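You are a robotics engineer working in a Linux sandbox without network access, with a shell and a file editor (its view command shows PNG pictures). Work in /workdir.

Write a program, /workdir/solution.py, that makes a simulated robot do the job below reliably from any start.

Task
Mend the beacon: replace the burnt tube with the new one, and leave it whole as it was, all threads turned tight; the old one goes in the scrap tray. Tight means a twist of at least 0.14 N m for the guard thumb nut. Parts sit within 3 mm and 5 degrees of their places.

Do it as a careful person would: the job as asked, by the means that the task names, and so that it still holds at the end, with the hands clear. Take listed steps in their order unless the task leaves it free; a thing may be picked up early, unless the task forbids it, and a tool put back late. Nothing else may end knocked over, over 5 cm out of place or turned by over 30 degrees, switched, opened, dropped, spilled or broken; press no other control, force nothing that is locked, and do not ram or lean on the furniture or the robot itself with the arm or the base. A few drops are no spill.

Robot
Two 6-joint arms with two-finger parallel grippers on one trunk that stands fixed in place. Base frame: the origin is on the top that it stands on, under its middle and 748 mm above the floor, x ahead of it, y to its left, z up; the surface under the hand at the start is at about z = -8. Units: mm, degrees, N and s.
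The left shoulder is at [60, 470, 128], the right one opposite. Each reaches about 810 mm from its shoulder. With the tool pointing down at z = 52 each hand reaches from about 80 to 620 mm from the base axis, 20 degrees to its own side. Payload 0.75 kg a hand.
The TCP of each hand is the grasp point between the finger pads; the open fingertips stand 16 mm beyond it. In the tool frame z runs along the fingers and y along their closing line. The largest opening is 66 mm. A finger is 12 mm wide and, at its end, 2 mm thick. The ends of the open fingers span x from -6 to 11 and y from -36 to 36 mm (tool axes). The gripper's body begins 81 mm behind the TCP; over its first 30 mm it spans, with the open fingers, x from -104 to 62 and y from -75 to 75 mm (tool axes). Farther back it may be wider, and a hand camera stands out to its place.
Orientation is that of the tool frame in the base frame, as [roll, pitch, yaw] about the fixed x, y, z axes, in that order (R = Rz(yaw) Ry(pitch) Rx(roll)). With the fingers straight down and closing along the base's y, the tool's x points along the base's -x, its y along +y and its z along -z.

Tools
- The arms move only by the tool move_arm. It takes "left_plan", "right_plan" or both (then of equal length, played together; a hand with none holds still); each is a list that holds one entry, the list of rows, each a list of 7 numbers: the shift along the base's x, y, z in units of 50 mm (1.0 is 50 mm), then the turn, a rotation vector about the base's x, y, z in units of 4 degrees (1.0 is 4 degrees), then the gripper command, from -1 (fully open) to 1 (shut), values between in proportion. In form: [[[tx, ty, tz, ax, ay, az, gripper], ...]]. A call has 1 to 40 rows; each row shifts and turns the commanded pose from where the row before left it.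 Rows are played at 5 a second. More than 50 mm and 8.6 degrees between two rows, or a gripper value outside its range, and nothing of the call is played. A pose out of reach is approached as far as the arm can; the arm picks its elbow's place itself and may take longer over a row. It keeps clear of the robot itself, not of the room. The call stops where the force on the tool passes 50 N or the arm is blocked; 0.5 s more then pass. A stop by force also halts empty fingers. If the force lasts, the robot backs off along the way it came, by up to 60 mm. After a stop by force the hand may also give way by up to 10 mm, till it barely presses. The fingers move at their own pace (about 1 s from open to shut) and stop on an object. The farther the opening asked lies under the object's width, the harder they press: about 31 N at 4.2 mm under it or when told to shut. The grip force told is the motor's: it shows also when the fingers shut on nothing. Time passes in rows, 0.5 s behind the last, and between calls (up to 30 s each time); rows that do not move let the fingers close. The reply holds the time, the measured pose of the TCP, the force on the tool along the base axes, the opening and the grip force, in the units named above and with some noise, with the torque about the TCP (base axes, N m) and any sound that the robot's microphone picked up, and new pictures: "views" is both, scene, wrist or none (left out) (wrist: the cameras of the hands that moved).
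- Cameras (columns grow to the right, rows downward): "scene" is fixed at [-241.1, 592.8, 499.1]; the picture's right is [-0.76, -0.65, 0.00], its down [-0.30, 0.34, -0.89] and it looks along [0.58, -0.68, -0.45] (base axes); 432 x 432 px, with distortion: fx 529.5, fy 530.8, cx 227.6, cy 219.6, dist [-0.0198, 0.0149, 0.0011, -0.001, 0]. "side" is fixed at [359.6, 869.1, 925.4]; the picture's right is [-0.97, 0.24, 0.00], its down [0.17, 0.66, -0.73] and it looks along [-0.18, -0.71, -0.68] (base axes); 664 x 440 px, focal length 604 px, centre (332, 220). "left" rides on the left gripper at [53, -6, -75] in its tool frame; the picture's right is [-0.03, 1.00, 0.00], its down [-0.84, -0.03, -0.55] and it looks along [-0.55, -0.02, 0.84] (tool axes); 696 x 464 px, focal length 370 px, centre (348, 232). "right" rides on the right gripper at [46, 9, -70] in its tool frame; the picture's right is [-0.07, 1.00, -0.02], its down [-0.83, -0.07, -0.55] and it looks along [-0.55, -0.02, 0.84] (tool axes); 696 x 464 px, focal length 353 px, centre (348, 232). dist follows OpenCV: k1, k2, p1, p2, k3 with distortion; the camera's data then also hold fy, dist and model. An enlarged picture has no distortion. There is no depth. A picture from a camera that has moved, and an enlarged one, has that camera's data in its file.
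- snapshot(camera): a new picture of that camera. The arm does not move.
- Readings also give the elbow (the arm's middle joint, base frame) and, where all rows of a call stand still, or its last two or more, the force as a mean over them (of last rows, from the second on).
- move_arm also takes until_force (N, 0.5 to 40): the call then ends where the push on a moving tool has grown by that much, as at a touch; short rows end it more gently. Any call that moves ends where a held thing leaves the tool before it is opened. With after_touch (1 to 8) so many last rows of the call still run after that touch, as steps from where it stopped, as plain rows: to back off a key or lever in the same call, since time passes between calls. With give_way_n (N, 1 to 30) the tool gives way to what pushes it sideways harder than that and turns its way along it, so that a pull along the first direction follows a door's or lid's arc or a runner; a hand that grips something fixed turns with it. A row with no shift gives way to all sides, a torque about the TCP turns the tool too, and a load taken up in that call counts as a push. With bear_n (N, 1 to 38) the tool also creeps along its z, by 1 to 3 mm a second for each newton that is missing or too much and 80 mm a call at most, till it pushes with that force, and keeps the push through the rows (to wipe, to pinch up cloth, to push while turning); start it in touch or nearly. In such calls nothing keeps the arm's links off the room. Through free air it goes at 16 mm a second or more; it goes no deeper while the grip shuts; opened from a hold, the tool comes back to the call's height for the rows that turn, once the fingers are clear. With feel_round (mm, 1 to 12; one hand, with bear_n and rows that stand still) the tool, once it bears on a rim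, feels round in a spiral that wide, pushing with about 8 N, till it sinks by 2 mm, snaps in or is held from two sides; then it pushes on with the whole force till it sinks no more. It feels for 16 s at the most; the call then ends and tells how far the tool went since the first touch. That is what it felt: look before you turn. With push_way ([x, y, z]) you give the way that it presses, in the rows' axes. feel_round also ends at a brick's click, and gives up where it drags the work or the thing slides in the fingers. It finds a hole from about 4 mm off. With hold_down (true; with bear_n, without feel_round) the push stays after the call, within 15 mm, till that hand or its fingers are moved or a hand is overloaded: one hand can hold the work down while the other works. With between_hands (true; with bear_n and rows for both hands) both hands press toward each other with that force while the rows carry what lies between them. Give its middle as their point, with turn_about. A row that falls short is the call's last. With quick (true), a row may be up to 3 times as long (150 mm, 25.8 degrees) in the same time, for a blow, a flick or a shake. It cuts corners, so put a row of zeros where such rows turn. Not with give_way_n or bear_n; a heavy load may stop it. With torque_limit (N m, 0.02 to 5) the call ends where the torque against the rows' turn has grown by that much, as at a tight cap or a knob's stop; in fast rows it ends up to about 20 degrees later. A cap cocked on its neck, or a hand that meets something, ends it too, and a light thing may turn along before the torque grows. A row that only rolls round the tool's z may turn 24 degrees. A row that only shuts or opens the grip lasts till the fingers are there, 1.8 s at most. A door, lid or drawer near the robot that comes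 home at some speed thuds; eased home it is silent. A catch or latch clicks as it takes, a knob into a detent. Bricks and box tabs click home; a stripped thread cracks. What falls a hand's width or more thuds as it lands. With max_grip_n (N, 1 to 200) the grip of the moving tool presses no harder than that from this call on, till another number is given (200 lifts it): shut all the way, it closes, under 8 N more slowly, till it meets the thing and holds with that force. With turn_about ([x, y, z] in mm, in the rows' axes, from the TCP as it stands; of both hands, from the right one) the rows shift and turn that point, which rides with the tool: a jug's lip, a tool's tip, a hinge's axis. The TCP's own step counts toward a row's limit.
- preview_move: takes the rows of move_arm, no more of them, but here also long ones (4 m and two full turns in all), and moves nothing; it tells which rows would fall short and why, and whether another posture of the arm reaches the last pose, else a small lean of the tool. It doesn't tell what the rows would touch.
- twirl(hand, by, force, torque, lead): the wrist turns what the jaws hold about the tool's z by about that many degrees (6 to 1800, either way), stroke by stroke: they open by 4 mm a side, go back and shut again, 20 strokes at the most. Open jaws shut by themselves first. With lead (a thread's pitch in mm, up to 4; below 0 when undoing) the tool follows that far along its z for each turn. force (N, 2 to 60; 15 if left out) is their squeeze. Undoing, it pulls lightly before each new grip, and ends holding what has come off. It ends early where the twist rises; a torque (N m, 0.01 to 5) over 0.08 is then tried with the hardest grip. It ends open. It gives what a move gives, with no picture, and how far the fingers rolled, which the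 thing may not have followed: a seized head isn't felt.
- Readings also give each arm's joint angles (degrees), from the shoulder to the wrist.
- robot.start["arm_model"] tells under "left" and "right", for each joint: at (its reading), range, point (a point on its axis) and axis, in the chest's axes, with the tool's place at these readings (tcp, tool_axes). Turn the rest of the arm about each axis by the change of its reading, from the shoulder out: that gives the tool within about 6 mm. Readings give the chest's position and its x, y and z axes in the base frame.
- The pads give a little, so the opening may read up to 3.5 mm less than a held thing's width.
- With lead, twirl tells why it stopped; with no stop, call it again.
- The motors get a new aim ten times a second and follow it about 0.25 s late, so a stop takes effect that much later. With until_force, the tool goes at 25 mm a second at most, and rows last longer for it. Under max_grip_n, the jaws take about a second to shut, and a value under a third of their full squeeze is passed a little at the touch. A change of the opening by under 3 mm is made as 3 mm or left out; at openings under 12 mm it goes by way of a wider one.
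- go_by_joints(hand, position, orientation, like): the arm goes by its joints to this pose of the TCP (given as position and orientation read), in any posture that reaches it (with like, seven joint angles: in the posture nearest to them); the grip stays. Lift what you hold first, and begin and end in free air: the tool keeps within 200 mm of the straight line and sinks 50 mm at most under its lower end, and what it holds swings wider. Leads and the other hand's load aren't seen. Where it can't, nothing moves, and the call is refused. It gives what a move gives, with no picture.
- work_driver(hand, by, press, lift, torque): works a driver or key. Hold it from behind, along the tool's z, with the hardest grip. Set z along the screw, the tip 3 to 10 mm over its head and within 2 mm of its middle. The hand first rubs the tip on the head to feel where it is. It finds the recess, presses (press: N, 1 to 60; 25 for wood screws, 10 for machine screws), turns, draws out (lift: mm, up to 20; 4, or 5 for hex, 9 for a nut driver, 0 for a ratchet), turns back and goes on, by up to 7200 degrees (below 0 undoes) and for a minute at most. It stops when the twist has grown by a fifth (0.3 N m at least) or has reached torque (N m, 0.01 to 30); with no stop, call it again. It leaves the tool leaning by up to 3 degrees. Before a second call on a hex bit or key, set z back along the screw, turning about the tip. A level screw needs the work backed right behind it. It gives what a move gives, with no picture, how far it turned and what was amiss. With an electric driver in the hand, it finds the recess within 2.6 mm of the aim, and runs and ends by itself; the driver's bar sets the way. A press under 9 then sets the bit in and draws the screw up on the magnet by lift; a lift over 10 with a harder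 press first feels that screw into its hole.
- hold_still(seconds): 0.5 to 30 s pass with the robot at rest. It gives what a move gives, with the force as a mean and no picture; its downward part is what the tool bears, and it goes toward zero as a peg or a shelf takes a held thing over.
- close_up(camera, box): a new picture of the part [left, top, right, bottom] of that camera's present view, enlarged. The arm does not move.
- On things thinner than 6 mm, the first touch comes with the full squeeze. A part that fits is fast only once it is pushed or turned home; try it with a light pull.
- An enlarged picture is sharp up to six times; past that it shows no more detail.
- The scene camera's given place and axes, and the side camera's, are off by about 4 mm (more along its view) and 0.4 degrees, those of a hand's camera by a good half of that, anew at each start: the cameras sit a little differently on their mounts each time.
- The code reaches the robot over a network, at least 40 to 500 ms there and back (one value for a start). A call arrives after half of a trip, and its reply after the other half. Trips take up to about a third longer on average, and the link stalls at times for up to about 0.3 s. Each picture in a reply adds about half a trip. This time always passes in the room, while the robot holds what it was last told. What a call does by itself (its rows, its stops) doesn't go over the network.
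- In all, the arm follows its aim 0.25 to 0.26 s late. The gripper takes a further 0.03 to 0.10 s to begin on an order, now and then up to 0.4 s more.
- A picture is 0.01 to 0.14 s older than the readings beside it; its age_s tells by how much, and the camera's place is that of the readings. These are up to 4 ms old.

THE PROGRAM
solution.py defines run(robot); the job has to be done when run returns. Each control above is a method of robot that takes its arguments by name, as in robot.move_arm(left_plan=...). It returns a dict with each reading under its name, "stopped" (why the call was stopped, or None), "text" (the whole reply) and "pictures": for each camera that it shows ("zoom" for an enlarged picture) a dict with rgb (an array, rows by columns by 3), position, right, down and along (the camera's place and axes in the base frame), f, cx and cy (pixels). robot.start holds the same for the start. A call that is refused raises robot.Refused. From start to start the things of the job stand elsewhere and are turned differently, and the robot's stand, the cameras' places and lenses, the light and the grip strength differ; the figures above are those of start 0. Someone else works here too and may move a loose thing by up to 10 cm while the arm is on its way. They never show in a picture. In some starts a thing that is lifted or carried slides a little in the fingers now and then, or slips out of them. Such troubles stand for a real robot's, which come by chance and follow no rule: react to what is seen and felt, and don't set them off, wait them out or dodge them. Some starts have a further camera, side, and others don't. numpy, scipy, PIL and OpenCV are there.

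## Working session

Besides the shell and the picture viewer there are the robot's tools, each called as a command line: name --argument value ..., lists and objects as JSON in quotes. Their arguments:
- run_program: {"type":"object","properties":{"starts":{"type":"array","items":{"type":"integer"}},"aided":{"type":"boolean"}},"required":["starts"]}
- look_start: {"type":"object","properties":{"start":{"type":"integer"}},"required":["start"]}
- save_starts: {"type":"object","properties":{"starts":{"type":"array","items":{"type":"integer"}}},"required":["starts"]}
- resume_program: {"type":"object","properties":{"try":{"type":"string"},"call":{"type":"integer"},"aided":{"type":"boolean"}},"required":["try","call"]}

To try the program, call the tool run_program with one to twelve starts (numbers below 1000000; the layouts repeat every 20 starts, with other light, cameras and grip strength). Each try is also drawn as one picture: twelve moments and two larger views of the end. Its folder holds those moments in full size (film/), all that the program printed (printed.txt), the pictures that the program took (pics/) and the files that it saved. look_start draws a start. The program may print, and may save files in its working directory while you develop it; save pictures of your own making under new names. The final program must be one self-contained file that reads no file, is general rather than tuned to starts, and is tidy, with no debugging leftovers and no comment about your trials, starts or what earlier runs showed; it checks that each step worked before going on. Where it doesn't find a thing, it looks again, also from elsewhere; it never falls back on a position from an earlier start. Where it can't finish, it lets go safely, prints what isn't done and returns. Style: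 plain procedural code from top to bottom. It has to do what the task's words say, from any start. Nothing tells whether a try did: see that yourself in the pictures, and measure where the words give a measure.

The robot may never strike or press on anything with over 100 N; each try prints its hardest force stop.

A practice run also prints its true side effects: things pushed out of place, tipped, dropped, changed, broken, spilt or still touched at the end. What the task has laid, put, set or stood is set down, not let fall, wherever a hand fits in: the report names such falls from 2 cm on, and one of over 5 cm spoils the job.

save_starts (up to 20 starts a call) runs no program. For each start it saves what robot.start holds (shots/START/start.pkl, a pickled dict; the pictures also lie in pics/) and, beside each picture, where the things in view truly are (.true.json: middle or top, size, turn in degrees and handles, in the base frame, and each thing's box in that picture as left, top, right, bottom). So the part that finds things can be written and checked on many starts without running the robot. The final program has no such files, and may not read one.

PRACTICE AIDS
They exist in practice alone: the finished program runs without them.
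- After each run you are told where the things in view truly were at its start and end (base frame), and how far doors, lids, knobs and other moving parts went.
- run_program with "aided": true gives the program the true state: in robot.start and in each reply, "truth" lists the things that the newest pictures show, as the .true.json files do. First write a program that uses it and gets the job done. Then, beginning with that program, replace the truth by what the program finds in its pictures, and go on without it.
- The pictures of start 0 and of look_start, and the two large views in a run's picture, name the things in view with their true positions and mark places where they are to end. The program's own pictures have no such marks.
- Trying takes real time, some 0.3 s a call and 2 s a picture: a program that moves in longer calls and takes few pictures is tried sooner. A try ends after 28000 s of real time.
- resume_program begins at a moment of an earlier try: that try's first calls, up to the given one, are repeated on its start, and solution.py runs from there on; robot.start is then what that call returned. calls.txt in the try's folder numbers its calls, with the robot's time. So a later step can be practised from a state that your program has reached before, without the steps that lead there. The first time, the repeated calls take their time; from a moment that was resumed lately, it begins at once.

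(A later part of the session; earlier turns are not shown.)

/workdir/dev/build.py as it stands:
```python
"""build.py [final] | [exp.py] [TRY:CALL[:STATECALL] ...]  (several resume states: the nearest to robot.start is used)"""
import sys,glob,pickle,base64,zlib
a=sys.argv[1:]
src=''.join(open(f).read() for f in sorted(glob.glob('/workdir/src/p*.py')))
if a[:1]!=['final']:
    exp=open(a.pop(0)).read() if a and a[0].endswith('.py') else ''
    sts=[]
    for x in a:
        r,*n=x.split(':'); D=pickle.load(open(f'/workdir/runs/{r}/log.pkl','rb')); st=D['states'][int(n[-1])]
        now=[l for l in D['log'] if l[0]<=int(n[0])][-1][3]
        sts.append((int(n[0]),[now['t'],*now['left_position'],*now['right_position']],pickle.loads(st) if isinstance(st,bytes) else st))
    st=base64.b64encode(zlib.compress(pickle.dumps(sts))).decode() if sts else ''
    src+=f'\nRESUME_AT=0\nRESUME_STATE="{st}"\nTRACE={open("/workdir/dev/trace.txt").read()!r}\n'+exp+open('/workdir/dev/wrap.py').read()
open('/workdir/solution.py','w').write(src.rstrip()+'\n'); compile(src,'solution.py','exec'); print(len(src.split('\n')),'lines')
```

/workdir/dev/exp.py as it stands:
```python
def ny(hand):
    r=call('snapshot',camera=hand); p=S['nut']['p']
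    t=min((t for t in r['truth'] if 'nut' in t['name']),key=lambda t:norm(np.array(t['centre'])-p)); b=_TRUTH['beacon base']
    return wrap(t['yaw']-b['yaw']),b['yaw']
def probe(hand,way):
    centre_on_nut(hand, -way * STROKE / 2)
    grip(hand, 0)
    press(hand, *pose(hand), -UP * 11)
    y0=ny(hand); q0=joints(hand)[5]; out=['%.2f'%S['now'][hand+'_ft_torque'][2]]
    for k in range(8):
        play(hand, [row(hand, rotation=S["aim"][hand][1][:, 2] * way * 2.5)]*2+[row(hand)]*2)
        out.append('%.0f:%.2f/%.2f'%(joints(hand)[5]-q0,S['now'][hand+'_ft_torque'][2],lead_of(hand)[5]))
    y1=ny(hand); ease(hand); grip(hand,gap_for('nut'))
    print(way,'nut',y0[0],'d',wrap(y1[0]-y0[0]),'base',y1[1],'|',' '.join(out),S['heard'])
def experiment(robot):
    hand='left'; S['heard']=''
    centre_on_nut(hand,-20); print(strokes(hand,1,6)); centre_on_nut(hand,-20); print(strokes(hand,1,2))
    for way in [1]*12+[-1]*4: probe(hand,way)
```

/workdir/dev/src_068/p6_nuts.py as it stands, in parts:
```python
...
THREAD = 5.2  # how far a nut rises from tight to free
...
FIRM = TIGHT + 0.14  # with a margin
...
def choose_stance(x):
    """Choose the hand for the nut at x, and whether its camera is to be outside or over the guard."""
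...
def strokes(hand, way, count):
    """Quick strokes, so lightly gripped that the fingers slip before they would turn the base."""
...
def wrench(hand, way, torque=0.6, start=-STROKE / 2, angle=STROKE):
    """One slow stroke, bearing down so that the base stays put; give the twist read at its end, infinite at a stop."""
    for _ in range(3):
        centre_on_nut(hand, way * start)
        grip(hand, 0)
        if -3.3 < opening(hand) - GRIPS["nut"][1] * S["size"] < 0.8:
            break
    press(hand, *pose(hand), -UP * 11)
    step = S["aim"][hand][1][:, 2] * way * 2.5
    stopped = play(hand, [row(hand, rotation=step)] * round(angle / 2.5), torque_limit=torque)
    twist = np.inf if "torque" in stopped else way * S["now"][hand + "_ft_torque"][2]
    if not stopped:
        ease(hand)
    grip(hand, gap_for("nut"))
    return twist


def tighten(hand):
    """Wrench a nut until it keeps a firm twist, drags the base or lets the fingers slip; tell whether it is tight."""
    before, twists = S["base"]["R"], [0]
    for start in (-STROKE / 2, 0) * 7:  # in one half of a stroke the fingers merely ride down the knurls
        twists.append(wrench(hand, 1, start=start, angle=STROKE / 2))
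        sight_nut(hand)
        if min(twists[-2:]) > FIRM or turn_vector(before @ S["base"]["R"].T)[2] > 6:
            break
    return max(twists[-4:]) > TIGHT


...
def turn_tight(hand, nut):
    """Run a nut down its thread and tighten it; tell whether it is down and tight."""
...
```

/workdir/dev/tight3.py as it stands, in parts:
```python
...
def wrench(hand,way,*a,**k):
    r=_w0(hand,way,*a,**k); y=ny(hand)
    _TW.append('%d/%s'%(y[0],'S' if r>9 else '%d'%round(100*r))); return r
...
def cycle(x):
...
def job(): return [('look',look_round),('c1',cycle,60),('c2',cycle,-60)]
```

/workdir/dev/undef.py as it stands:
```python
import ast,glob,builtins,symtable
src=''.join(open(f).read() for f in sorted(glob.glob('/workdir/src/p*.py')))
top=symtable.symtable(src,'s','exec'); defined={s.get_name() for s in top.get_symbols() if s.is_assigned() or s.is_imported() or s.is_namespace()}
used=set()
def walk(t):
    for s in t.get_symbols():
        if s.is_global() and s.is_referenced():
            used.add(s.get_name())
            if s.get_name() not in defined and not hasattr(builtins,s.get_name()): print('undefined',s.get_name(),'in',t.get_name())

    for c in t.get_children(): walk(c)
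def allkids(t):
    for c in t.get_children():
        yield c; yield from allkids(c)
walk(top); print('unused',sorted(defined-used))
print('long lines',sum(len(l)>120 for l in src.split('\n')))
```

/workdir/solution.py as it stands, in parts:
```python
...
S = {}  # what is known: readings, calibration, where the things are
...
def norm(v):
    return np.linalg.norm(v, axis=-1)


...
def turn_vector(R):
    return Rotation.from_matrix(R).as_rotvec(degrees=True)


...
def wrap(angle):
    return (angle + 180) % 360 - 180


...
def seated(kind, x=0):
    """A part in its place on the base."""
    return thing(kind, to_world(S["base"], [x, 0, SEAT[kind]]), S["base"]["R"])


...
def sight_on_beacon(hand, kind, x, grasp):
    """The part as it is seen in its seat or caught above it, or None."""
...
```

```bash
cd /workdir; cp solution.py dev/solution_068.py
python - <<'E'
p='src/p6_nuts.py'; s=open(p).read()
a='''    """Wrench a nut until it keeps a firm twist, drags the base or lets the fingers slip; tell whether it is tight."""
    before, twists = S["base"]["R"], [0]
'''
b='''    """Wrench a nut until the fingers slip or the base is dragged along; tell whether it is tight.

    Side loads show in the twist that is read, so a high reading alone does not end the strokes.
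    """
    before, twists = S["base"]["R"], []
'''
assert a in s; s=s.replace(a,b)
a='''        if min(twists[-2:]) > FIRM or turn_vector(before @ S["base"]["R"].T)[2] > 6:'''
b='''        if turn_vector(before @ S["base"]["R"].T)[2] > 8:'''
assert a in s; s=s.replace(a,b)
a='''GRIPS["nut"][1] * S["size"] < 0.8:
            break
    press'''
assert a in s; s=s.replace(a,a.replace('< 0.8','< -0.3'))
open(p,'w').write(s)
E
python dev/build.py final; python dev/undef.py; python -m py_compile solution.py; diff dev/solution_068.py solution.py; nproc
ls -d */ ; for d in $(ls -d */0[3-7]* 2>/dev/null | tail -150); do echo "$(stat -c '%w|%y' $d | sed -E 's/[0-9-]{10} ([0-9:]{8})[^|]*/\1/g') $d $(wc -l < $d/calls.txt 2>/dev/null)"; done | tail -75
```

```text
2259 lines
unused ['bar', 'run']
long lines 0
1806c1806
<         if -3.3 < opening(hand) - GRIPS["nut"][1] * S["size"] < 0.8:
---
>         if -3.3 < opening(hand) - GRIPS["nut"][1] * S["size"] < -0.3:
1819,1820c1819,1823
<     """Wrench a nut until it keeps a firm twist, drags the base or lets the fingers slip; tell whether it is tight."""
<     before, twists = S["base"]["R"], [0]
---
>     """Wrench a nut until the fingers slip or the base is dragged along; tell whether it is tight.
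> 
>     Side loads show in the twist that is read, so a high reading alone does not end the strokes.
>     """
>     before, twists = S["base"]["R"], []
1824c1827
<         if min(twists[-2:]) > FIRM or turn_vector(before @ S["base"]["R"].T)[2] > 6:
---
>         if turn_vector(before @ S["base"]["R"].T)[2] > 8:
2
__pycache__/
dev/
pics/
runs/
shots/
src/
src_bak5/
start0/
20:21:25|20:21:26 runs/061_start7 164
20:21:25|20:21:25 runs/061_start8 90
20:22:37|21:02:26 runs/062_start189 1302
20:22:56|21:03:24 runs/062_start190 1269
20:23:12|21:00:45 runs/062_start191 1183
20:23:12|20:57:54 runs/062_start192 1275
20:23:13|21:07:14 runs/062_start193 1462
20:22:55|21:08:27 runs/062_start194 1430
20:22:55|20:54:13 runs/062_start195 1206
20:22:38|20:48:54 runs/062_start196 700
20:22:38|20:58:17 runs/062_start197 1330
20:22:48|21:06:10 runs/062_start218 1416
20:23:05|21:06:50 runs/062_start219 1364
20:22:32|21:04:22 runs/062_start224 1469
21:26:06|21:59:18 runs/063_start210 1256
21:26:36|21:57:57 runs/063_start211 1200
21:26:05|22:01:21 runs/063_start212 1259
21:26:30|22:00:03 runs/063_start213 1251
21:26:24|22:08:07 runs/063_start214 1369
21:26:41|21:58:52 runs/063_start215 1355
21:26:18|22:15:00 runs/063_start216 1543
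21:26:22|22:07:45 runs/063_start217 1523
21:26:39|21:41:01 runs/063_start221 469
21:26:05|22:11:23 runs/063_start222 1461
21:26:23|21:53:59 runs/063_start223 1155
21:26:05|22:07:59 runs/063_start239 1405
22:25:30|22:36:08 runs/064_start221 382
22:37:50|22:48:37 runs/065_start210 351
22:37:49|22:48:24 runs/065_start211 325
22:38:04|22:48:12 runs/065_start212 338
22:37:49|22:50:15 runs/065_start213 382
22:38:04|22:51:01 runs/065_start214 437
22:37:47|22:50:25 runs/065_start221 445
05:24:25|05:57:14 runs/066_start210 937
05:24:07|05:54:23 runs/066_start211 892
05:24:41|05:58:44 runs/066_start212 982
05:24:08|05:58:41 runs/066_start213 934
05:24:25|06:03:19 runs/066_start214 1052
05:24:24|05:58:36 runs/066_start215 978
05:24:09|06:09:07 runs/066_start216 1184
05:24:40|05:58:45 runs/066_start217 971
05:24:08|05:57:23 runs/066_start221 936
05:24:24|06:04:11 runs/066_start222 1038
05:24:40|05:55:47 runs/066_start223 859
05:24:41|06:05:08 runs/066_start239 1052
06:10:32|06:22:21 runs/067_start211 317
06:10:32|06:25:43 runs/067_start212 395
06:10:15|06:23:43 runs/067_start213 360
06:10:16|06:22:12 runs/067_start215 342
06:10:15|06:30:52 runs/067_start221 503
06:10:16|06:21:06 runs/067_start223 320
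06:32:48|07:21:26 runs/068_start225 1500
06:33:05|07:21:02 runs/068_start226 1324
06:33:27|07:37:31 runs/068_start227 1691
06:32:59|07:22:51 runs/068_start228 1371
06:32:42|07:16:05 runs/068_start229 1186
06:33:25|07:27:41 runs/068_start230 1575
06:33:27|07:16:04 runs/068_start231 1082
06:33:08|07:21:15 runs/068_start232 1309
06:33:18|07:23:49 runs/068_start233 1318
06:33:10|07:35:40 runs/068_start234 1585
06:32:47|07:25:53 runs/068_start235 1370
06:32:49|07:22:19 runs/068_start236 1345
07:43:09|08:28:33 runs/069_start231 1284
10:16:41|10:35:27 runs/070_start210 541
10:16:26|10:41:44 runs/070_start216 652
10:16:25|10:34:30 runs/070_start221 471
10:16:25|10:46:01 runs/070_start222 713
10:16:40|10:39:23 runs/070_start228 679
10:16:40|10:31:34 runs/070_start231 359
10:16:40|10:36:47 runs/070_start233 501
10:16:26|10:42:40 runs/070_start239 661
10:48:15|10:59:16 runs/071_start221 375
10:48:15|11:04:52 runs/071_start231 372
10:48:14|10:59:36 runs/071_start233 364
```

```bash
cd /workdir; cp solution.py dev/solution_072_final.py; cp -r src dev/src_072; cat dev/tight3.py; for s in 231 222 239 216 210 221 233 228; do echo $s; cut -c1-260 runs/070_start$s/printed.txt; done
```

```text
def ny(hand):
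    r=call('snapshot',camera=hand); p=S['nut']['p']
    n=[t for t in r['truth'] if 'nut' in t['name']]; b=_TRUTH['beacon base']
    t=min(n,key=lambda t:norm(np.array(t['centre'])-p))
    return -wrap(t['yaw']-b['yaw']),b['yaw']
_t0=tighten; _w0=wrench; _TW=[]
def wrench(hand,way,*a,**k):
    r=_w0(hand,way,*a,**k); y=ny(hand)
    _TW.append('%d/%s'%(y[0],'S' if r>9 else '%d'%round(100*r))); return r
def tighten(hand):
    _TW.append('|'); r=_t0(hand); szoom(S['nut']['p']+UP*5,12); return r
def cycle(x):
    _TW.clear(); hand=choose_stance(x); reach_nut(hand,sight_on_beacon(hand,'nut',x,nut_pose)); _TW.append('%d:'%ny(hand)[0])
    for k in range(3): wrench(hand,-1)
    centre_on_nut(hand,20)
    for k in range(2): strokes(hand,-1,6); centre_on_nut(hand,20)
    let_go(hand,S['nut']); nut=sight_on_beacon(hand,'nut',x,nut_pose); _TW.append('>')
    S['nut heights']=[seated('nut',x)['p'][2]+THREAD+.6]
    ok=turn_tight(hand,nut)
    print(hand[0],x,S['camera side'],ok,' '.join(_TW))
def job(): return [('look',look_round),('c1',cycle,60),('c2',cycle,-60)]
231
l 60 180 True -114: -152/11 169/4 131/10 > 6/S | 20/68 26/S
l -60 0 True 157: 118/14 79/13 41/14 > 6/S | 19/60 29/61
222
l 60 180 True 111: 71/10 49/17 3/8 > 40/26 80/27 82/32 89/S | 105/27 114/38 114/14 113/S 112/14 119/40 119/7 118/S 118/7 125/40 126/13 126/35 127/21 128/42
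l -60 0 True -133: -177/6 140/8 93/9 > 41/29 80/26 85/29 111/34 111/S | 112/38 128/41 128/20 128/40 129/19 129/27 129/23 130/45 129/14 129/35 129/23 129/44 130/20 130/39
239
l 60 0 True -22: -60/15 -87/15 -132/13 > 21/S | 23/32 41/30 59/37 74/41 74/18 82/45 83/21 84/46 84/20 84/36 85/8 86/37 88/35 87/20
l -60 0 True 0: -42/6 -87/9 -131/0 > 38/31 61/S | 63/39 80/47 81/6 84/50 85/26 86/48 86/19 87/32 87/29 87/31 88/17 88/63 89/33 89/25
216
l 60 180 True -146: -178/10 138/12 93/9 > 6/S | 9/36 28/27 27/7 35/28 40/26 41/31 41/21 41/36 53/36 59/28 63/32 81/40 92/38 91/12
l -60 0 True -11: -42/10 -87/10 -132/6 > 14/16 40/26 74/42 | 74/11 74/38 74/13 82/42 82/18 86/42 86/30 86/28 86/21 86/25 87/32 87/31 87/27 87/20
210
l 60 0 True 45: 2/10 -42/12 -87/10 > 7/S | 13/44 19/16 25/19 41/35 61/30 61/27 61/45 77/42
l -60 0 True 0: -41/7 -88/7 -134/6 > 13/S | 14/42 15/16 23/17 23/32 25/17 41/33 59/27 78/38 81/-2 84/40 85/27 84/43 85/25 85/37
221
r 60 0 True 0: -42/23 -85/7 -129/21 > 5/S | 13/53 18/23 34/25 35/55 50/31 67/46 69/31 84/41 85/50
r -60 0 True 0: -43/8 -86/7 -129/11 > 11/S | 24/26 25/43 25/17 26/46 19/51
233
l 60 0 True 0: -40/36 -85/11 -130/16 > 8/S | 21/24 21/S 25/32 41/36 45/32 44/50 44/34 44/19 44/33 52/28 52/41 52/24 65/35 82/55
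l -60 0 True 0: -42/10 -85/12 -130/17 > 35/32 65/S | 66/36 66/41 67/39 84/53 96/45
228
l 60 0 True -147: -179/14 138/6 92/7 > 10/13 31/S | 39/19 39/52 53/27 53/27 54/44 54/18 54/42 54/23 54/45 54/21 54/42 55/22 55/42 55/13
l -60 0 True 0: -42/6 -86/3 -131/9 > 22/23 22/S | 25/30 26/43 41/27 42/28 42/10 43/29 43/31 43/25 44/29 44/21 44/10 44/11 62/32 63/26
```

```bash
cd /workdir; python - <<'E'
s=open('dev/tight3.py').read()
s=s.replace("def wrench(hand,way,*a,**k):\n","import time as _tm\n_T0=_tm.monotonic()\ndef wrench(hand,way,*a,**k):\n    if _tm.monotonic()-_T0>1260 or len(_TW)>36:\n        print('cut off',' '.join(_TW)); raise RuntimeError('test cut off')\n")
s=s.replace("def job(): return [('look',look_round),('c1',cycle,60),('c2',cycle,-60)]","def one(): cycle(-60 if S['main']=='right' else 60)\ndef job(): return [('look',look_round),('c1',one)]")
open('dev/tight5.py','w').write(s)
E
python dev/build.py dev/tight5.py && python -m py_compile solution.py; sed -n '/^def run/,$p' src/p8*.py
```

```text
2369 lines
def run(robot):
    S.clear()
    S.update({"robot": robot, "now": robot.start, "size": 1.0, "things": {}, "held": {}, "heard": "", "failed": [],
              "table hue": {}, "ceiling": np.full(GRID.shape[:2], 999.0),
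              "errors": {hand: np.zeros(15) for hand in HANDS},
              "play": dict.fromkeys(HANDS, PLAY), "width": dict.fromkeys(HANDS, 66),
              "fitted": [(kind, 0) for kind in ("tube", *COVERS)] + [("nut", x) for x in STUDS]})
    S["aim"] = {hand: (read_pose(hand)[0] + UP * 6, down(180)) for hand in HANDS}
    work(job())
```

run_program --starts '[231,221,233,210,225,226,229,232]' --aided true

```text
start 231: the program ran to its end; ended at 596 s after 319 calls; force stops 0; side effects: none; picture: runs/072_start231/film.png
truly, at the start (base frame, mm): beacon base middle [186.0, 166.0, 24.0], turned -29.0 degrees; new tube middle [342.0, 222.0, 11.0], turned 31.0 degrees; amber dome middle [186.0, 166.0, 67.0], turned -29.0 degrees; wire guard middle [186.0, 166.0, 81.0], turned -29.0 degrees; guard thumb nut middle [134.0, 195.0, 46.0], turned 172.0 degrees; guard thumb nut middle [238.0, 137.0, 45.0], turned 85.0 degrees; scrap top [249.0, -52.0, 0.0], turned -121.0 degrees; alarm clock middle [438.0, -503.0, 68.0], turned -100.0 degrees; spare tube holder middle [365.0, 357.0, 6.0], turned -71.0 degrees; fuse bin middle [562.0, 530.0, 59.0], turned -97.0 degrees
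truly, at the end (base frame, mm): beacon base middle [189.0, 171.0, 24.0], turned -24.0 degrees; new tube middle [342.0, 222.0, 11.0], turned 31.0 degrees; amber dome middle [188.0, 172.0, 67.0], turned -23.0 degrees; wire guard middle [189.0, 172.0, 81.0], turned -24.0 degrees; guard thumb nut middle [134.0, 195.0, 46.0], turned 177.0 degrees; guard thumb nut middle [243.0, 148.0, 45.0], turned -102.0 degrees; scrap top [249.0, -52.0, 0.0], turned -121.0 degrees; spare tube holder middle [365.0, 357.0, 6.0], turned -71.0 degrees; alarm clock middle [438.0, -503.0, 68.0], turned -100.0 degrees; fuse bin middle [562.0, 530.0, 59.0], turned -97.0 degrees; scrap tray middle [249.0, -52.0, 13.0], turned -121.0 degrees
l 60 180 True -112: -150/11 172/9 135/8 > 8/S | 21/63 30/S 31/46 32/S 33/47 35/S 48/33 48/44 48/S 49/50 50/S 58/34 60/S 79/50

start 221: the program ran to its end; ended at 487 s after 359 calls; force stops 0; side effects: none; picture: runs/072_start221/film.png
truly, at the start (base frame, mm): beacon base middle [228.0, -30.0, 27.0], turned -59.0 degrees; new tube middle [270.0, 100.0, 14.0], turned -37.0 degrees; amber dome middle [228.0, -30.0, 69.0], turned -59.0 degrees; wire guard middle [228.0, -30.0, 82.0], turned -59.0 degrees; guard thumb nut middle [199.0, 20.0, 46.0], turned -59.0 degrees; guard thumb nut middle [258.0, -80.0, 46.0], turned -59.0 degrees; scrap top [277.0, -273.0, 3.0], turned -95.0 degrees; leaflet middle [478.0, 108.0, 141.0], turned -92.0 degrees; scrap tray middle [277.0, -273.0, 16.0], turned -95.0 degrees; alarm clock middle [495.0, -515.0, 72.0], turned -116.0 degrees; spare tube holder middle [266.0, 338.0, 9.0], turned -55.0 degrees
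truly, at the end (base frame, mm): beacon base middle [224.0, -29.0, 27.0], turned -58.0 degrees; new tube middle [270.0, 100.0, 14.0], turned -37.0 degrees; amber dome middle [225.0, -30.0, 69.0], turned -58.0 degrees; wire guard middle [225.0, -29.0, 82.0], turned -58.0 degrees; guard thumb nut middle [193.0, 19.0, 46.0], turned -168.0 degrees; guard thumb nut middle [255.0, -78.0, 46.0], turned -58.0 degrees; scrap top [277.0, -273.0, 3.0], turned -95.0 degrees; scrap tray middle [277.0, -273.0, 16.0], turned -95.0 degrees; spare tube holder middle [266.0, 338.0, 9.0], turned -55.0 degrees; fuse bin middle [444.0, 512.0, 64.0], turned -108.0 degrees; alarm clock middle [495.0, -515.0, 72.0], turned -116.0 degrees; leaflet middle [478.0, 108.0, 141.0], turned -92.0 degrees
r -60 0 True 0: -40/9 -84/10 -129/17 > 14/S | 24/23 25/40 43/25 43/32 64/35 81/62 99/43 103/43 109/60 109/33 110/55 110/31 110/42 110/S

start 233: the program ran to its end; ended at 497 s after 317 calls; force stops 0; side effects: none; picture: runs/072_start233/film.png
truly, at the start (base frame, mm): beacon base middle [201.0, 54.0, 25.0], turned -129.0 degrees; new tube middle [184.0, 319.0, 12.0], turned 40.0 degrees; amber dome middle [201.0, 54.0, 69.0], turned -129.0 degrees; wire guard middle [201.0, 54.0, 83.0], turned -129.0 degrees; guard thumb nut middle [239.0, 101.0, 46.0], turned -129.0 degrees; guard thumb nut middle [163.0, 7.0, 46.0], turned -129.0 degrees; scrap top [381.0, -252.0, 1.0], turned -86.0 degrees; scrap tray middle [381.0, -252.0, 15.0], turned -86.0 degrees; leaflet middle [567.0, -15.0, 135.0], turned -94.0 degrees; spare tube holder middle [452.0, 353.0, 36.0], turned -52.0 degrees
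truly, at the end (base frame, mm): beacon base middle [202.0, 52.0, 25.0], turned -127.0 degrees; new tube middle [184.0, 319.0, 12.0], turned 40.0 degrees; amber dome middle [202.0, 52.0, 69.0], turned -127.0 degrees; wire guard middle [202.0, 52.0, 83.0], turned -127.0 degrees; guard thumb nut middle [239.0, 99.0, 46.0], turned -127.0 degrees; guard thumb nut middle [166.0, 4.0, 46.0], turned 159.0 degrees; scrap top [381.0, -252.0, 1.0], turned -86.0 degrees; spare tube holder middle [452.0, 353.0, 36.0], turned -52.0 degrees; scrap tray middle [381.0, -252.0, 15.0], turned -86.0 degrees; alarm clock middle [522.0, -498.0, 70.0], turned -89.0 degrees; fuse bin middle [605.0, 526.0, 61.0], turned -44.0 degrees
l 60 0 True 0: -41/21 -86/14 -130/39 > 6/S | 13/43 28/31 29/11 41/33 49/22 66/36 66/28 73/51 73/9 74/46 74/13 73/42 74/20 74/S

start 210: the program ran to its end; ended at 476 s after 352 calls; force stops 0; side effects: none; picture: runs/072_start210/film.png
truly, at the start (base frame, mm): beacon base middle [285.0, 94.0, 27.0], turned -120.0 degrees; new tube middle [257.0, 206.0, 14.0], turned -46.0 degrees; amber dome middle [285.0, 94.0, 73.0], turned -117.0 degrees; wire guard middle [285.0, 94.0, 87.0], turned -120.0 degrees; guard thumb nut middle [316.0, 148.0, 49.0], turned -120.0 degrees; guard thumb nut middle [254.0, 40.0, 50.0], turned -166.0 degrees; scrap top [229.0, -145.0, 2.0], turned -171.0 degrees; leaflet middle [512.0, -22.0, 139.0], turned -107.0 degrees; scrap tray middle [229.0, -145.0, 14.0], turned -171.0 degrees; spare tube holder middle [380.0, 284.0, 8.0], turned -45.0 degrees; fuse bin middle [634.0, 415.0, 61.0], turned -82.0 degrees
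truly, at the end (base frame, mm): beacon base middle [282.0, 96.0, 27.0], turned -119.0 degrees; new tube middle [257.0, 206.0, 14.0], turned -46.0 degrees; amber dome middle [282.0, 95.0, 73.0], turned -117.0 degrees; wire guard middle [282.0, 96.0, 87.0], turned -119.0 degrees; guard thumb nut middle [312.0, 150.0, 49.0], turned -119.0 degrees; guard thumb nut middle [252.0, 42.0, 49.0], turned 173.0 degrees; scrap top [229.0, -145.0, 2.0], turned -171.0 degrees; spare tube holder middle [380.0, 284.0, 8.0], turned -45.0 degrees; alarm clock middle [426.0, -568.0, 76.0], turned -172.0 degrees; scrap tray middle [229.0, -145.0, 14.0], turned -171.0 degrees; fuse bin middle [634.0, 415.0, 61.0], turned -82.0 degrees; leaflet middle [512.0, -22.0, 139.0], turned -107.0 degrees
l 60 0 True 46: 1/9 -42/12 -88/6 > 9/S | 13/17 13/17 21/15 23/32 24/17 25/38 26/21 27/33 27/2 41/36 41/23 41/24 60/19 68/37

start 225: the program ran to its end; ended at 482 s after 334 calls; force stops 0; side effects: none; picture: runs/072_start225/film.png
truly, at the start (base frame, mm): beacon base middle [249.0, 62.0, 20.0], turned -127.0 degrees; new tube middle [405.0, 134.0, 8.0], turned -32.0 degrees; amber dome middle [249.0, 62.0, 64.0], turned -127.0 degrees; wire guard middle [249.0, 62.0, 77.0], turned -128.0 degrees; guard thumb nut middle [286.0, 110.0, 42.0], turned 128.0 degrees; guard thumb nut middle [213.0, 15.0, 42.0], turned 9.0 degrees; scrap top [362.0, -290.0, -4.0], turned -95.0 degrees; scrap tray middle [362.0, -290.0, 10.0], turned -95.0 degrees; spare tube holder middle [392.0, 253.0, 2.0], turned -88.0 degrees; leaflet middle [577.0, 49.0, 117.0], turned -87.0 degrees
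truly, at the end (base frame, mm): beacon base middle [254.0, 59.0, 20.0], turned -123.0 degrees; new tube middle [405.0, 134.0, 8.0], turned -32.0 degrees; amber dome middle [254.0, 59.0, 64.0], turned -123.0 degrees; wire guard middle [255.0, 58.0, 77.0], turned -123.0 degrees; guard thumb nut middle [287.0, 109.0, 42.0], turned 132.0 degrees; guard thumb nut middle [222.0, 9.0, 41.0], turned 177.0 degrees; scrap top [362.0, -290.0, -4.0], turned -95.0 degrees; scrap tray middle [362.0, -290.0, 10.0], turned -95.0 degrees; spare tube holder middle [392.0, 253.0, 2.0], turned -88.0 degrees; fuse bin middle [573.0, 527.0, 60.0], turned -80.0 degrees
l 60 0 True -136: -177/9 139/16 94/17 > 7/S | 12/41 14/16 22/31 23/32 23/16 37/35 37/16 42/26 59/28 59/21 59/36 59/19 59/41 60/30

start 226: the program ran to its end; ended at 564 s after 345 calls; force stops 0; side effects: none; picture: runs/072_start226/film.png
truly, at the start (base frame, mm): beacon base middle [175.0, 117.0, 25.0], turned -92.0 degrees; new tube middle [334.0, 326.0, 12.0], turned 132.0 degrees; amber dome middle [174.0, 115.0, 69.0], turned -92.0 degrees; wire guard middle [175.0, 117.0, 82.0], turned -92.0 degrees; guard thumb nut middle [177.0, 177.0, 46.0], turned -92.0 degrees; guard thumb nut middle [172.0, 57.0, 47.0], turned 20.0 degrees; scrap top [215.0, -211.0, 0.0], turned 97.0 degrees; leaflet middle [453.0, -165.0, 128.0], turned -101.0 degrees; spare tube holder middle [335.0, 176.0, 6.0], turned -125.0 degrees; scrap tray middle [215.0, -211.0, 14.0], turned 97.0 degrees; fuse bin middle [519.0, 437.0, 54.0], turned -85.0 degrees
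truly, at the end (base frame, mm): beacon base middle [174.0, 113.0, 25.0], turned -95.0 degrees; new tube middle [334.0, 326.0, 12.0], turned 132.0 degrees; amber dome middle [173.0, 112.0, 69.0], turned -94.0 degrees; wire guard middle [174.0, 113.0, 82.0], turned -95.0 degrees; guard thumb nut middle [180.0, 173.0, 46.0], turned -95.0 degrees; guard thumb nut middle [169.0, 53.0, 46.0], turned -134.0 degrees; scrap top [215.0, -211.0, 0.0], turned 97.0 degrees; leaflet middle [453.0, -165.0, 128.0], turned -101.0 degrees; scrap tray middle [215.0, -211.0, 14.0], turned 97.0 degrees; fuse bin middle [519.0, 437.0, 54.0], turned -85.0 degrees; alarm clock middle [464.0, -557.0, 73.0], turned -57.0 degrees; spare tube holder middle [335.0, 176.0, 6.0], turned -125.0 degrees
r 60 0 True -114: -153/10 168/7 131/9 > 6/S | 12/50 13/31 14/51 20/22 20/36 21/40 21/38 22/39 22/33 23/42 23/29 24/45 25/25 39/43

start 229: the program ran to its end; ended at 573 s after 322 calls; force stops 0; side effects: none; picture: runs/072_start229/film.png
truly, at the start (base frame, mm): beacon base middle [133.0, 111.0, 25.0], turned -99.0 degrees; new tube middle [264.0, -72.0, 13.0], turned -157.0 degrees; amber dome middle [133.0, 111.0, 67.0], turned -99.0 degrees; wire guard middle [133.0, 111.0, 81.0], turned -99.0 degrees; guard thumb nut middle [142.0, 168.0, 46.0], turned 169.0 degrees; guard thumb nut middle [124.0, 54.0, 45.0], turned -99.0 degrees; scrap top [146.0, -209.0, 2.0], turned -74.0 degrees; alarm clock middle [423.0, -662.0, 80.0], turned -113.0 degrees; fuse bin middle [527.0, 412.0, 63.0], turned -102.0 degrees; spare tube holder middle [352.0, 215.0, 7.0], turned -148.0 degrees; leaflet middle [476.0, -161.0, 127.0], turned -95.0 degrees; scrap tray middle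 [146.0, -209.0, 14.0], turned -74.0 degrees; speaker middle [636.0, 681.0, 76.0], turned -110.0 degrees
truly, at the end (base frame, mm): beacon base middle [132.0, 110.0, 25.0], turned -99.0 degrees; new tube middle [264.0, -72.0, 13.0], turned -157.0 degrees; amber dome middle [132.0, 110.0, 67.0], turned -99.0 degrees; wire guard middle [133.0, 110.0, 81.0], turned -100.0 degrees; guard thumb nut middle [141.0, 167.0, 46.0], turned 169.0 degrees; guard thumb nut middle [123.0, 53.0, 45.0], turned -139.0 degrees; scrap top [146.0, -209.0, 2.0], turned -74.0 degrees; leaflet middle [476.0, -161.0, 127.0], turned -95.0 degrees; fuse bin middle [527.0, 412.0, 63.0], turned -102.0 degrees; spare tube holder middle [352.0, 215.0, 7.0], turned -148.0 degrees; scrap tray middle [146.0, -209.0, 14.0], turned -74.0 degrees; alarm clock middle [423.0, -662.0, 80.0], turned -113.0 degrees
r 60 0 True 0: -40/9 -86/13 -127/8 > 7/S | 20/52 25/66 26/33 28/66 29/18 31/66 32/35 33/S 34/37 36/68 37/42 38/S 39/45 40/67

start 232: the program ran to its end; ended at 603 s after 366 calls; force stops 0; side effects: none; picture: runs/072_start232/film.png
truly, at the start (base frame, mm): beacon base middle [226.0, 201.0, 22.0], turned -91.0 degrees; new tube middle [235.0, 478.0, 9.0], turned 42.0 degrees; amber dome middle [226.0, 201.0, 64.0], turned -91.0 degrees; wire guard middle [226.0, 201.0, 78.0], turned -91.0 degrees; guard thumb nut middle [228.0, 260.0, 42.0], turned -91.0 degrees; guard thumb nut middle [225.0, 143.0, 44.0], turned -55.0 degrees; scrap top [193.0, 9.0, -2.0], turned -158.0 degrees; spare tube holder middle [290.0, 399.0, 32.0], turned -138.0 degrees; alarm clock middle [649.0, -322.0, 75.0], turned -82.0 degrees; leaflet middle [513.0, 115.0, 123.0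], turned -77.0 degrees; fuse bin middle [440.0, 617.0, 54.0], turned -95.0 degrees; scrap tray middle [193.0, 9.0, 11.0], turned -158.0 degrees
truly, at the end (base frame, mm): beacon base middle [233.0, 197.0, 22.0], turned -86.0 degrees; new tube middle [235.0, 478.0, 9.0], turned 42.0 degrees; amber dome middle [232.0, 198.0, 64.0], turned -87.0 degrees; wire guard middle [233.0, 197.0, 78.0], turned -86.0 degrees; guard thumb nut middle [229.0, 255.0, 42.0], turned -86.0 degrees; guard thumb nut middle [236.0, 138.0, 42.0], turned 153.0 degrees; scrap top [193.0, 9.0, -2.0], turned -158.0 degrees; spare tube holder middle [290.0, 399.0, 32.0], turned -138.0 degrees; fuse bin middle [440.0, 617.0, 54.0], turned -95.0 degrees; leaflet middle [513.0, 115.0, 123.0], turned -77.0 degrees; alarm clock middle [649.0, -322.0, 75.0], turned -82.0 degrees
l 60 180 True -36: -87/6 -132/6 -176/6 > 37/30 59/S | 64/30 81/31 84/28 84/32 92/31 92/11 105/51 105/16 107/41 113/43 113/14 119/45 120/2 121/46
```

```bash
cd /workdir; cp dev/solution_072_final.py solution.py; for d in runs/072_*; do echo $d; cut -c1-300 $d/printed.txt; done
```

```text
runs/072_start210
l 60 0 True 46: 1/9 -42/12 -88/6 > 9/S | 13/17 13/17 21/15 23/32 24/17 25/38 26/21 27/33 27/2 41/36 41/23 41/24 60/19 68/37
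runs/072_start221
r -60 0 True 0: -40/9 -84/10 -129/17 > 14/S | 24/23 25/40 43/25 43/32 64/35 81/62 99/43 103/43 109/60 109/33 110/55 110/31 110/42 110/S
runs/072_start225
l 60 0 True -136: -177/9 139/16 94/17 > 7/S | 12/41 14/16 22/31 23/32 23/16 37/35 37/16 42/26 59/28 59/21 59/36 59/19 59/41 60/30
runs/072_start226
r 60 0 True -114: -153/10 168/7 131/9 > 6/S | 12/50 13/31 14/51 20/22 20/36 21/40 21/38 22/39 22/33 23/42 23/29 24/45 25/25 39/43
runs/072_start229
r 60 0 True 0: -40/9 -86/13 -127/8 > 7/S | 20/52 25/66 26/33 28/66 29/18 31/66 32/35 33/S 34/37 36/68 37/42 38/S 39/45 40/67
runs/072_start231
l 60 180 True -112: -150/11 172/9 135/8 > 8/S | 21/63 30/S 31/46 32/S 33/47 35/S 48/33 48/44 48/S 49/50 50/S 58/34 60/S 79/50
runs/072_start232
l 60 180 True -36: -87/6 -132/6 -176/6 > 37/30 59/S | 64/30 81/31 84/28 84/32 92/31 92/11 105/51 105/16 107/41 113/43 113/14 119/45 120/2 121/46
runs/072_start233
l 60 0 True 0: -41/21 -86/14 -130/39 > 6/S | 13/43 28/31 29/11 41/33 49/22 66/36 66/28 73/51 73/9 74/46 74/13 73/42 74/20 74/S
```

```bash
cd /workdir; sed -i 's|for start in (-STROKE / 2, 0) \* 7:|for start in (-STROKE / 2, 0) * 12:|' src/p6_nuts.py
python dev/build.py final; python dev/undef.py; cp solution.py dev/solution_073_final.py; cp -r src dev/src_073
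cat > dev/tight6.py <<'E'

import time as _tm
_T0=_tm.monotonic(); _NC=[0]; _c9=call
def call(*a,**k):
    _NC[0]+=1; return _c9(*a,**k)
def ny(hand):
    r=call('snapshot',camera=hand); p=S['nut']['p']
    n=[t for t in r['truth'] if 'nut' in t['name']]; b=_TRUTH['beacon base']
    t=min(n,key=lambda t:norm(np.array(t['centre'])-p))
    return -wrap(t['yaw']-b['yaw'])
_t0=tighten; _w0=wrench; _TW=[]
def wrench(hand,way,*a,**k):
    if _tm.monotonic()-_T0>840 or _NC[0]>335:
        print('cut off',' '.join(_TW),'at %d'%ny(hand)); raise RuntimeError('test cut off')
    r=_w0(hand,way,*a,**k); _TW.append('%d'%ny(hand) if len(_TW)%8==7 else '.'); return r
def tighten(hand):
    _TW.clear(); r=_t0(hand); _TW.append('end %d'%ny(hand)); return r
def one():
    x=60; hand=choose_stance(x); nut=sight_on_beacon(hand,'nut',x,nut_pose)
    S['nut heights']=[seated('nut',x)['p'][2]+THREAD+.6]
    ok=turn_tight(hand,nut); print(hand[0],ok,' '.join(_TW))
def job(): return [('look',look_round),('c1',one)]
E
python dev/build.py dev/tight6.py && python -m py_compile solution.py; sed -n '/^def work/,/^def run/p' src/p8*.py | head -40
```

```text
2259 lines
unused ['bar', 'run']
long lines 0
2364 lines
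def work(steps):
    for i, (_, step, *arguments) in enumerate(steps):
        try:
            step(*arguments)
        except Exception as trouble:
            print(f"Stopped by {trouble!r}. Not done: " + "; ".join(left[0] for left in steps[i:]))
            break
    withdraw()


def run(robot):
```

run_program --starts '[226,229,231,221,225]' --aided true

```text
start 226: the program ran to its end; ended at 531 s after 345 calls; force stops 0; side effects: none; picture: runs/073_start226/film.png
truly, at the start (base frame, mm): beacon base middle [175.0, 117.0, 25.0], turned -92.0 degrees; new tube middle [334.0, 326.0, 12.0], turned 132.0 degrees; amber dome middle [174.0, 115.0, 69.0], turned -92.0 degrees; wire guard middle [175.0, 117.0, 82.0], turned -92.0 degrees; guard thumb nut middle [177.0, 177.0, 46.0], turned -92.0 degrees; guard thumb nut middle [172.0, 57.0, 47.0], turned 20.0 degrees; scrap top [215.0, -211.0, 0.0], turned 97.0 degrees; leaflet middle [453.0, -165.0, 128.0], turned -101.0 degrees; spare tube holder middle [335.0, 176.0, 6.0], turned -125.0 degrees; scrap tray middle [215.0, -211.0, 14.0], turned 97.0 degrees; fuse bin middle [519.0, 437.0, 54.0], turned -85.0 degrees
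truly, at the end (base frame, mm): beacon base middle [178.0, 118.0, 25.0], turned -92.0 degrees; new tube middle [334.0, 326.0, 12.0], turned 132.0 degrees; amber dome middle [177.0, 116.0, 69.0], turned -92.0 degrees; wire guard middle [178.0, 118.0, 82.0], turned -92.0 degrees; guard thumb nut middle [180.0, 178.0, 46.0], turned -92.0 degrees; guard thumb nut middle [175.0, 58.0, 46.0], turned -126.0 degrees; scrap top [215.0, -211.0, 0.0], turned 97.0 degrees; leaflet middle [453.0, -165.0, 128.0], turned -101.0 degrees; scrap tray middle [215.0, -211.0, 14.0], turned 97.0 degrees; fuse bin middle [519.0, 437.0, 54.0], turned -85.0 degrees; alarm clock middle [464.0, -557.0, 73.0], turned -57.0 degrees; spare tube holder middle [335.0, 176.0, 6.0], turned -125.0 degrees
r True . . . . . . . 20 . . . . . . . 26 . . . . . . . 34 end 34

start 229: the program ran to its end; ended at 614 s after 342 calls; force stops 0; side effects: none; picture: runs/073_start229/film.png
truly, at the start (base frame, mm): beacon base middle [133.0, 111.0, 25.0], turned -99.0 degrees; new tube middle [264.0, -72.0, 13.0], turned -157.0 degrees; amber dome middle [133.0, 111.0, 67.0], turned -99.0 degrees; wire guard middle [133.0, 111.0, 81.0], turned -99.0 degrees; guard thumb nut middle [142.0, 168.0, 46.0], turned 169.0 degrees; guard thumb nut middle [124.0, 54.0, 45.0], turned -99.0 degrees; scrap top [146.0, -209.0, 2.0], turned -74.0 degrees; alarm clock middle [423.0, -662.0, 80.0], turned -113.0 degrees; fuse bin middle [527.0, 412.0, 63.0], turned -102.0 degrees; spare tube holder middle [352.0, 215.0, 7.0], turned -148.0 degrees; leaflet middle [476.0, -161.0, 127.0], turned -95.0 degrees; scrap tray middle [146.0, -209.0, 14.0], turned -74.0 degrees; speaker middle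 [636.0, 681.0, 76.0], turned -110.0 degrees
truly, at the end (base frame, mm): beacon base middle [133.0, 109.0, 25.0], turned -100.0 degrees; new tube middle [264.0, -72.0, 13.0], turned -157.0 degrees; amber dome middle [132.0, 109.0, 67.0], turned -100.0 degrees; wire guard middle [133.0, 109.0, 81.0], turned -100.0 degrees; guard thumb nut middle [142.0, 166.0, 46.0], turned 168.0 degrees; guard thumb nut middle [123.0, 52.0, 45.0], turned -148.0 degrees; scrap top [146.0, -209.0, 2.0], turned -74.0 degrees; leaflet middle [476.0, -161.0, 127.0], turned -95.0 degrees; fuse bin middle [527.0, 412.0, 63.0], turned -102.0 degrees; spare tube holder middle [352.0, 215.0, 7.0], turned -148.0 degrees; scrap tray middle [146.0, -209.0, 14.0], turned -74.0 degrees; alarm clock middle [423.0, -662.0, 80.0], turned -113.0 degrees
r True . . . . . . . 33 . . . . . . . 41 . . . . . . . 48 end 48

start 231: the program ran to its end; ended at 563 s after 325 calls; force stops 0; side effects: none; picture: runs/073_start231/film.png
truly, at the start (base frame, mm): beacon base middle [186.0, 166.0, 24.0], turned -29.0 degrees; new tube middle [342.0, 222.0, 11.0], turned 31.0 degrees; amber dome middle [186.0, 166.0, 67.0], turned -29.0 degrees; wire guard middle [186.0, 166.0, 81.0], turned -29.0 degrees; guard thumb nut middle [134.0, 195.0, 46.0], turned 172.0 degrees; guard thumb nut middle [238.0, 137.0, 45.0], turned 85.0 degrees; scrap top [249.0, -52.0, 0.0], turned -121.0 degrees; alarm clock middle [438.0, -503.0, 68.0], turned -100.0 degrees; spare tube holder middle [365.0, 357.0, 6.0], turned -71.0 degrees; fuse bin middle [562.0, 530.0, 59.0], turned -97.0 degrees
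truly, at the end (base frame, mm): beacon base middle [192.0, 170.0, 24.0], turned -25.0 degrees; new tube middle [342.0, 222.0, 11.0], turned 31.0 degrees; amber dome middle [192.0, 172.0, 67.0], turned -25.0 degrees; wire guard middle [193.0, 171.0, 81.0], turned -25.0 degrees; guard thumb nut middle [139.0, 196.0, 46.0], turned 176.0 degrees; guard thumb nut middle [246.0, 145.0, 45.0], turned -176.0 degrees; scrap top [249.0, -52.0, 0.0], turned -121.0 degrees; spare tube holder middle [365.0, 357.0, 6.0], turned -71.0 degrees; alarm clock middle [438.0, -503.0, 68.0], turned -100.0 degrees; fuse bin middle [562.0, 530.0, 59.0], turned -97.0 degrees; scrap tray middle [249.0, -52.0, 13.0], turned -121.0 degrees
l True . . . . . . . 94 . . . . . . . 130 . . . . . . . 151 end 151

start 221: the program ran to its end; ended at 442 s after 335 calls; force stops 0; side effects: none; picture: runs/073_start221/film.png
truly, at the start (base frame, mm): beacon base middle [228.0, -30.0, 27.0], turned -59.0 degrees; new tube middle [270.0, 100.0, 14.0], turned -37.0 degrees; amber dome middle [228.0, -30.0, 69.0], turned -59.0 degrees; wire guard middle [228.0, -30.0, 82.0], turned -59.0 degrees; guard thumb nut middle [199.0, 20.0, 46.0], turned -59.0 degrees; guard thumb nut middle [258.0, -80.0, 46.0], turned -59.0 degrees; scrap top [277.0, -273.0, 3.0], turned -95.0 degrees; leaflet middle [478.0, 108.0, 141.0], turned -92.0 degrees; scrap tray middle [277.0, -273.0, 16.0], turned -95.0 degrees; alarm clock middle [495.0, -515.0, 72.0], turned -116.0 degrees; spare tube holder middle [266.0, 338.0, 9.0], turned -55.0 degrees
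truly, at the end (base frame, mm): beacon base middle [229.0, -32.0, 27.0], turned -60.0 degrees; new tube middle [270.0, 100.0, 14.0], turned -37.0 degrees; amber dome middle [229.0, -31.0, 69.0], turned -60.0 degrees; wire guard middle [229.0, -32.0, 82.0], turned -60.0 degrees; guard thumb nut middle [200.0, 18.0, 46.0], turned -60.0 degrees; guard thumb nut middle [258.0, -82.0, 46.0], turned 170.0 degrees; scrap top [277.0, -273.0, 3.0], turned -95.0 degrees; scrap tray middle [277.0, -273.0, 16.0], turned -95.0 degrees; spare tube holder middle [266.0, 338.0, 9.0], turned -55.0 degrees; fuse bin middle [444.0, 512.0, 64.0], turned -108.0 degrees; alarm clock middle [495.0, -515.0, 72.0], turned -116.0 degrees; leaflet middle [478.0, 108.0, 141.0], turned -92.0 degrees
r True . . . . . . . 84 . . . . . . . 106 . . . . . . . 130 end 130

start 225: the program ran to its end; ended at 457 s after 344 calls; force stops 0; side effects: none; picture: runs/073_start225/film.png
truly, at the start (base frame, mm): beacon base middle [249.0, 62.0, 20.0], turned -127.0 degrees; new tube middle [405.0, 134.0, 8.0], turned -32.0 degrees; amber dome middle [249.0, 62.0, 64.0], turned -127.0 degrees; wire guard middle [249.0, 62.0, 77.0], turned -128.0 degrees; guard thumb nut middle [286.0, 110.0, 42.0], turned 128.0 degrees; guard thumb nut middle [213.0, 15.0, 42.0], turned 9.0 degrees; scrap top [362.0, -290.0, -4.0], turned -95.0 degrees; scrap tray middle [362.0, -290.0, 10.0], turned -95.0 degrees; spare tube holder middle [392.0, 253.0, 2.0], turned -88.0 degrees; leaflet middle [577.0, 49.0, 117.0], turned -87.0 degrees
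truly, at the end (base frame, mm): beacon base middle [255.0, 61.0, 20.0], turned -125.0 degrees; new tube middle [405.0, 134.0, 8.0], turned -32.0 degrees; amber dome middle [254.0, 61.0, 64.0], turned -126.0 degrees; wire guard middle [255.0, 61.0, 77.0], turned -126.0 degrees; guard thumb nut middle [289.0, 110.0, 42.0], turned 130.0 degrees; guard thumb nut middle [220.0, 13.0, 41.0], turned -171.0 degrees; scrap top [362.0, -290.0, -4.0], turned -95.0 degrees; scrap tray middle [362.0, -290.0, 10.0], turned -95.0 degrees; spare tube holder middle [392.0, 253.0, 2.0], turned -88.0 degrees; fuse bin middle [573.0, 527.0, 60.0], turned -80.0 degrees
cut off . . . . . . . 26 . . . . . . . 41 . . . . at 46
Stopped by RuntimeError('test cut off'). Not done: c1
```

```bash
cd /workdir; cp dev/solution_073_final.py solution.py; python -c "import solution; print(callable(solution.run))"; diff dev/solution_068.py solution.py; grep -n -i "truth\|szoom\|say(\|open(\|imwrite\|pickle" solution.py
```

```text
True
1806c1806
<         if -3.3 < opening(hand) - GRIPS["nut"][1] * S["size"] < 0.8:
---
>         if -3.3 < opening(hand) - GRIPS["nut"][1] * S["size"] < -0.3:
1819,1821c1819,1824
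<     """Wrench a nut until it keeps a firm twist, drags the base or lets the fingers slip; tell whether it is tight."""
<     before, twists = S["base"]["R"], [0]
<     for start in (-STROKE / 2, 0) * 7:  # in one half of a stroke the fingers merely ride down the knurls
---
>     """Wrench a nut until the fingers slip or the base is dragged along; tell whether it is tight.
> 
>     Side loads show in the twist that is read, so a high reading alone does not end the strokes.
>     """
>     before, twists = S["base"]["R"], []
>     for start in (-STROKE / 2, 0) * 12:  # in one half of a stroke the fingers merely ride down the knurls
1824c1827
<         if min(twists[-2:]) > FIRM or turn_vector(before @ S["base"]["R"].T)[2] > 6:
---
>         if turn_vector(before @ S["base"]["R"].T)[2] > 8:
```

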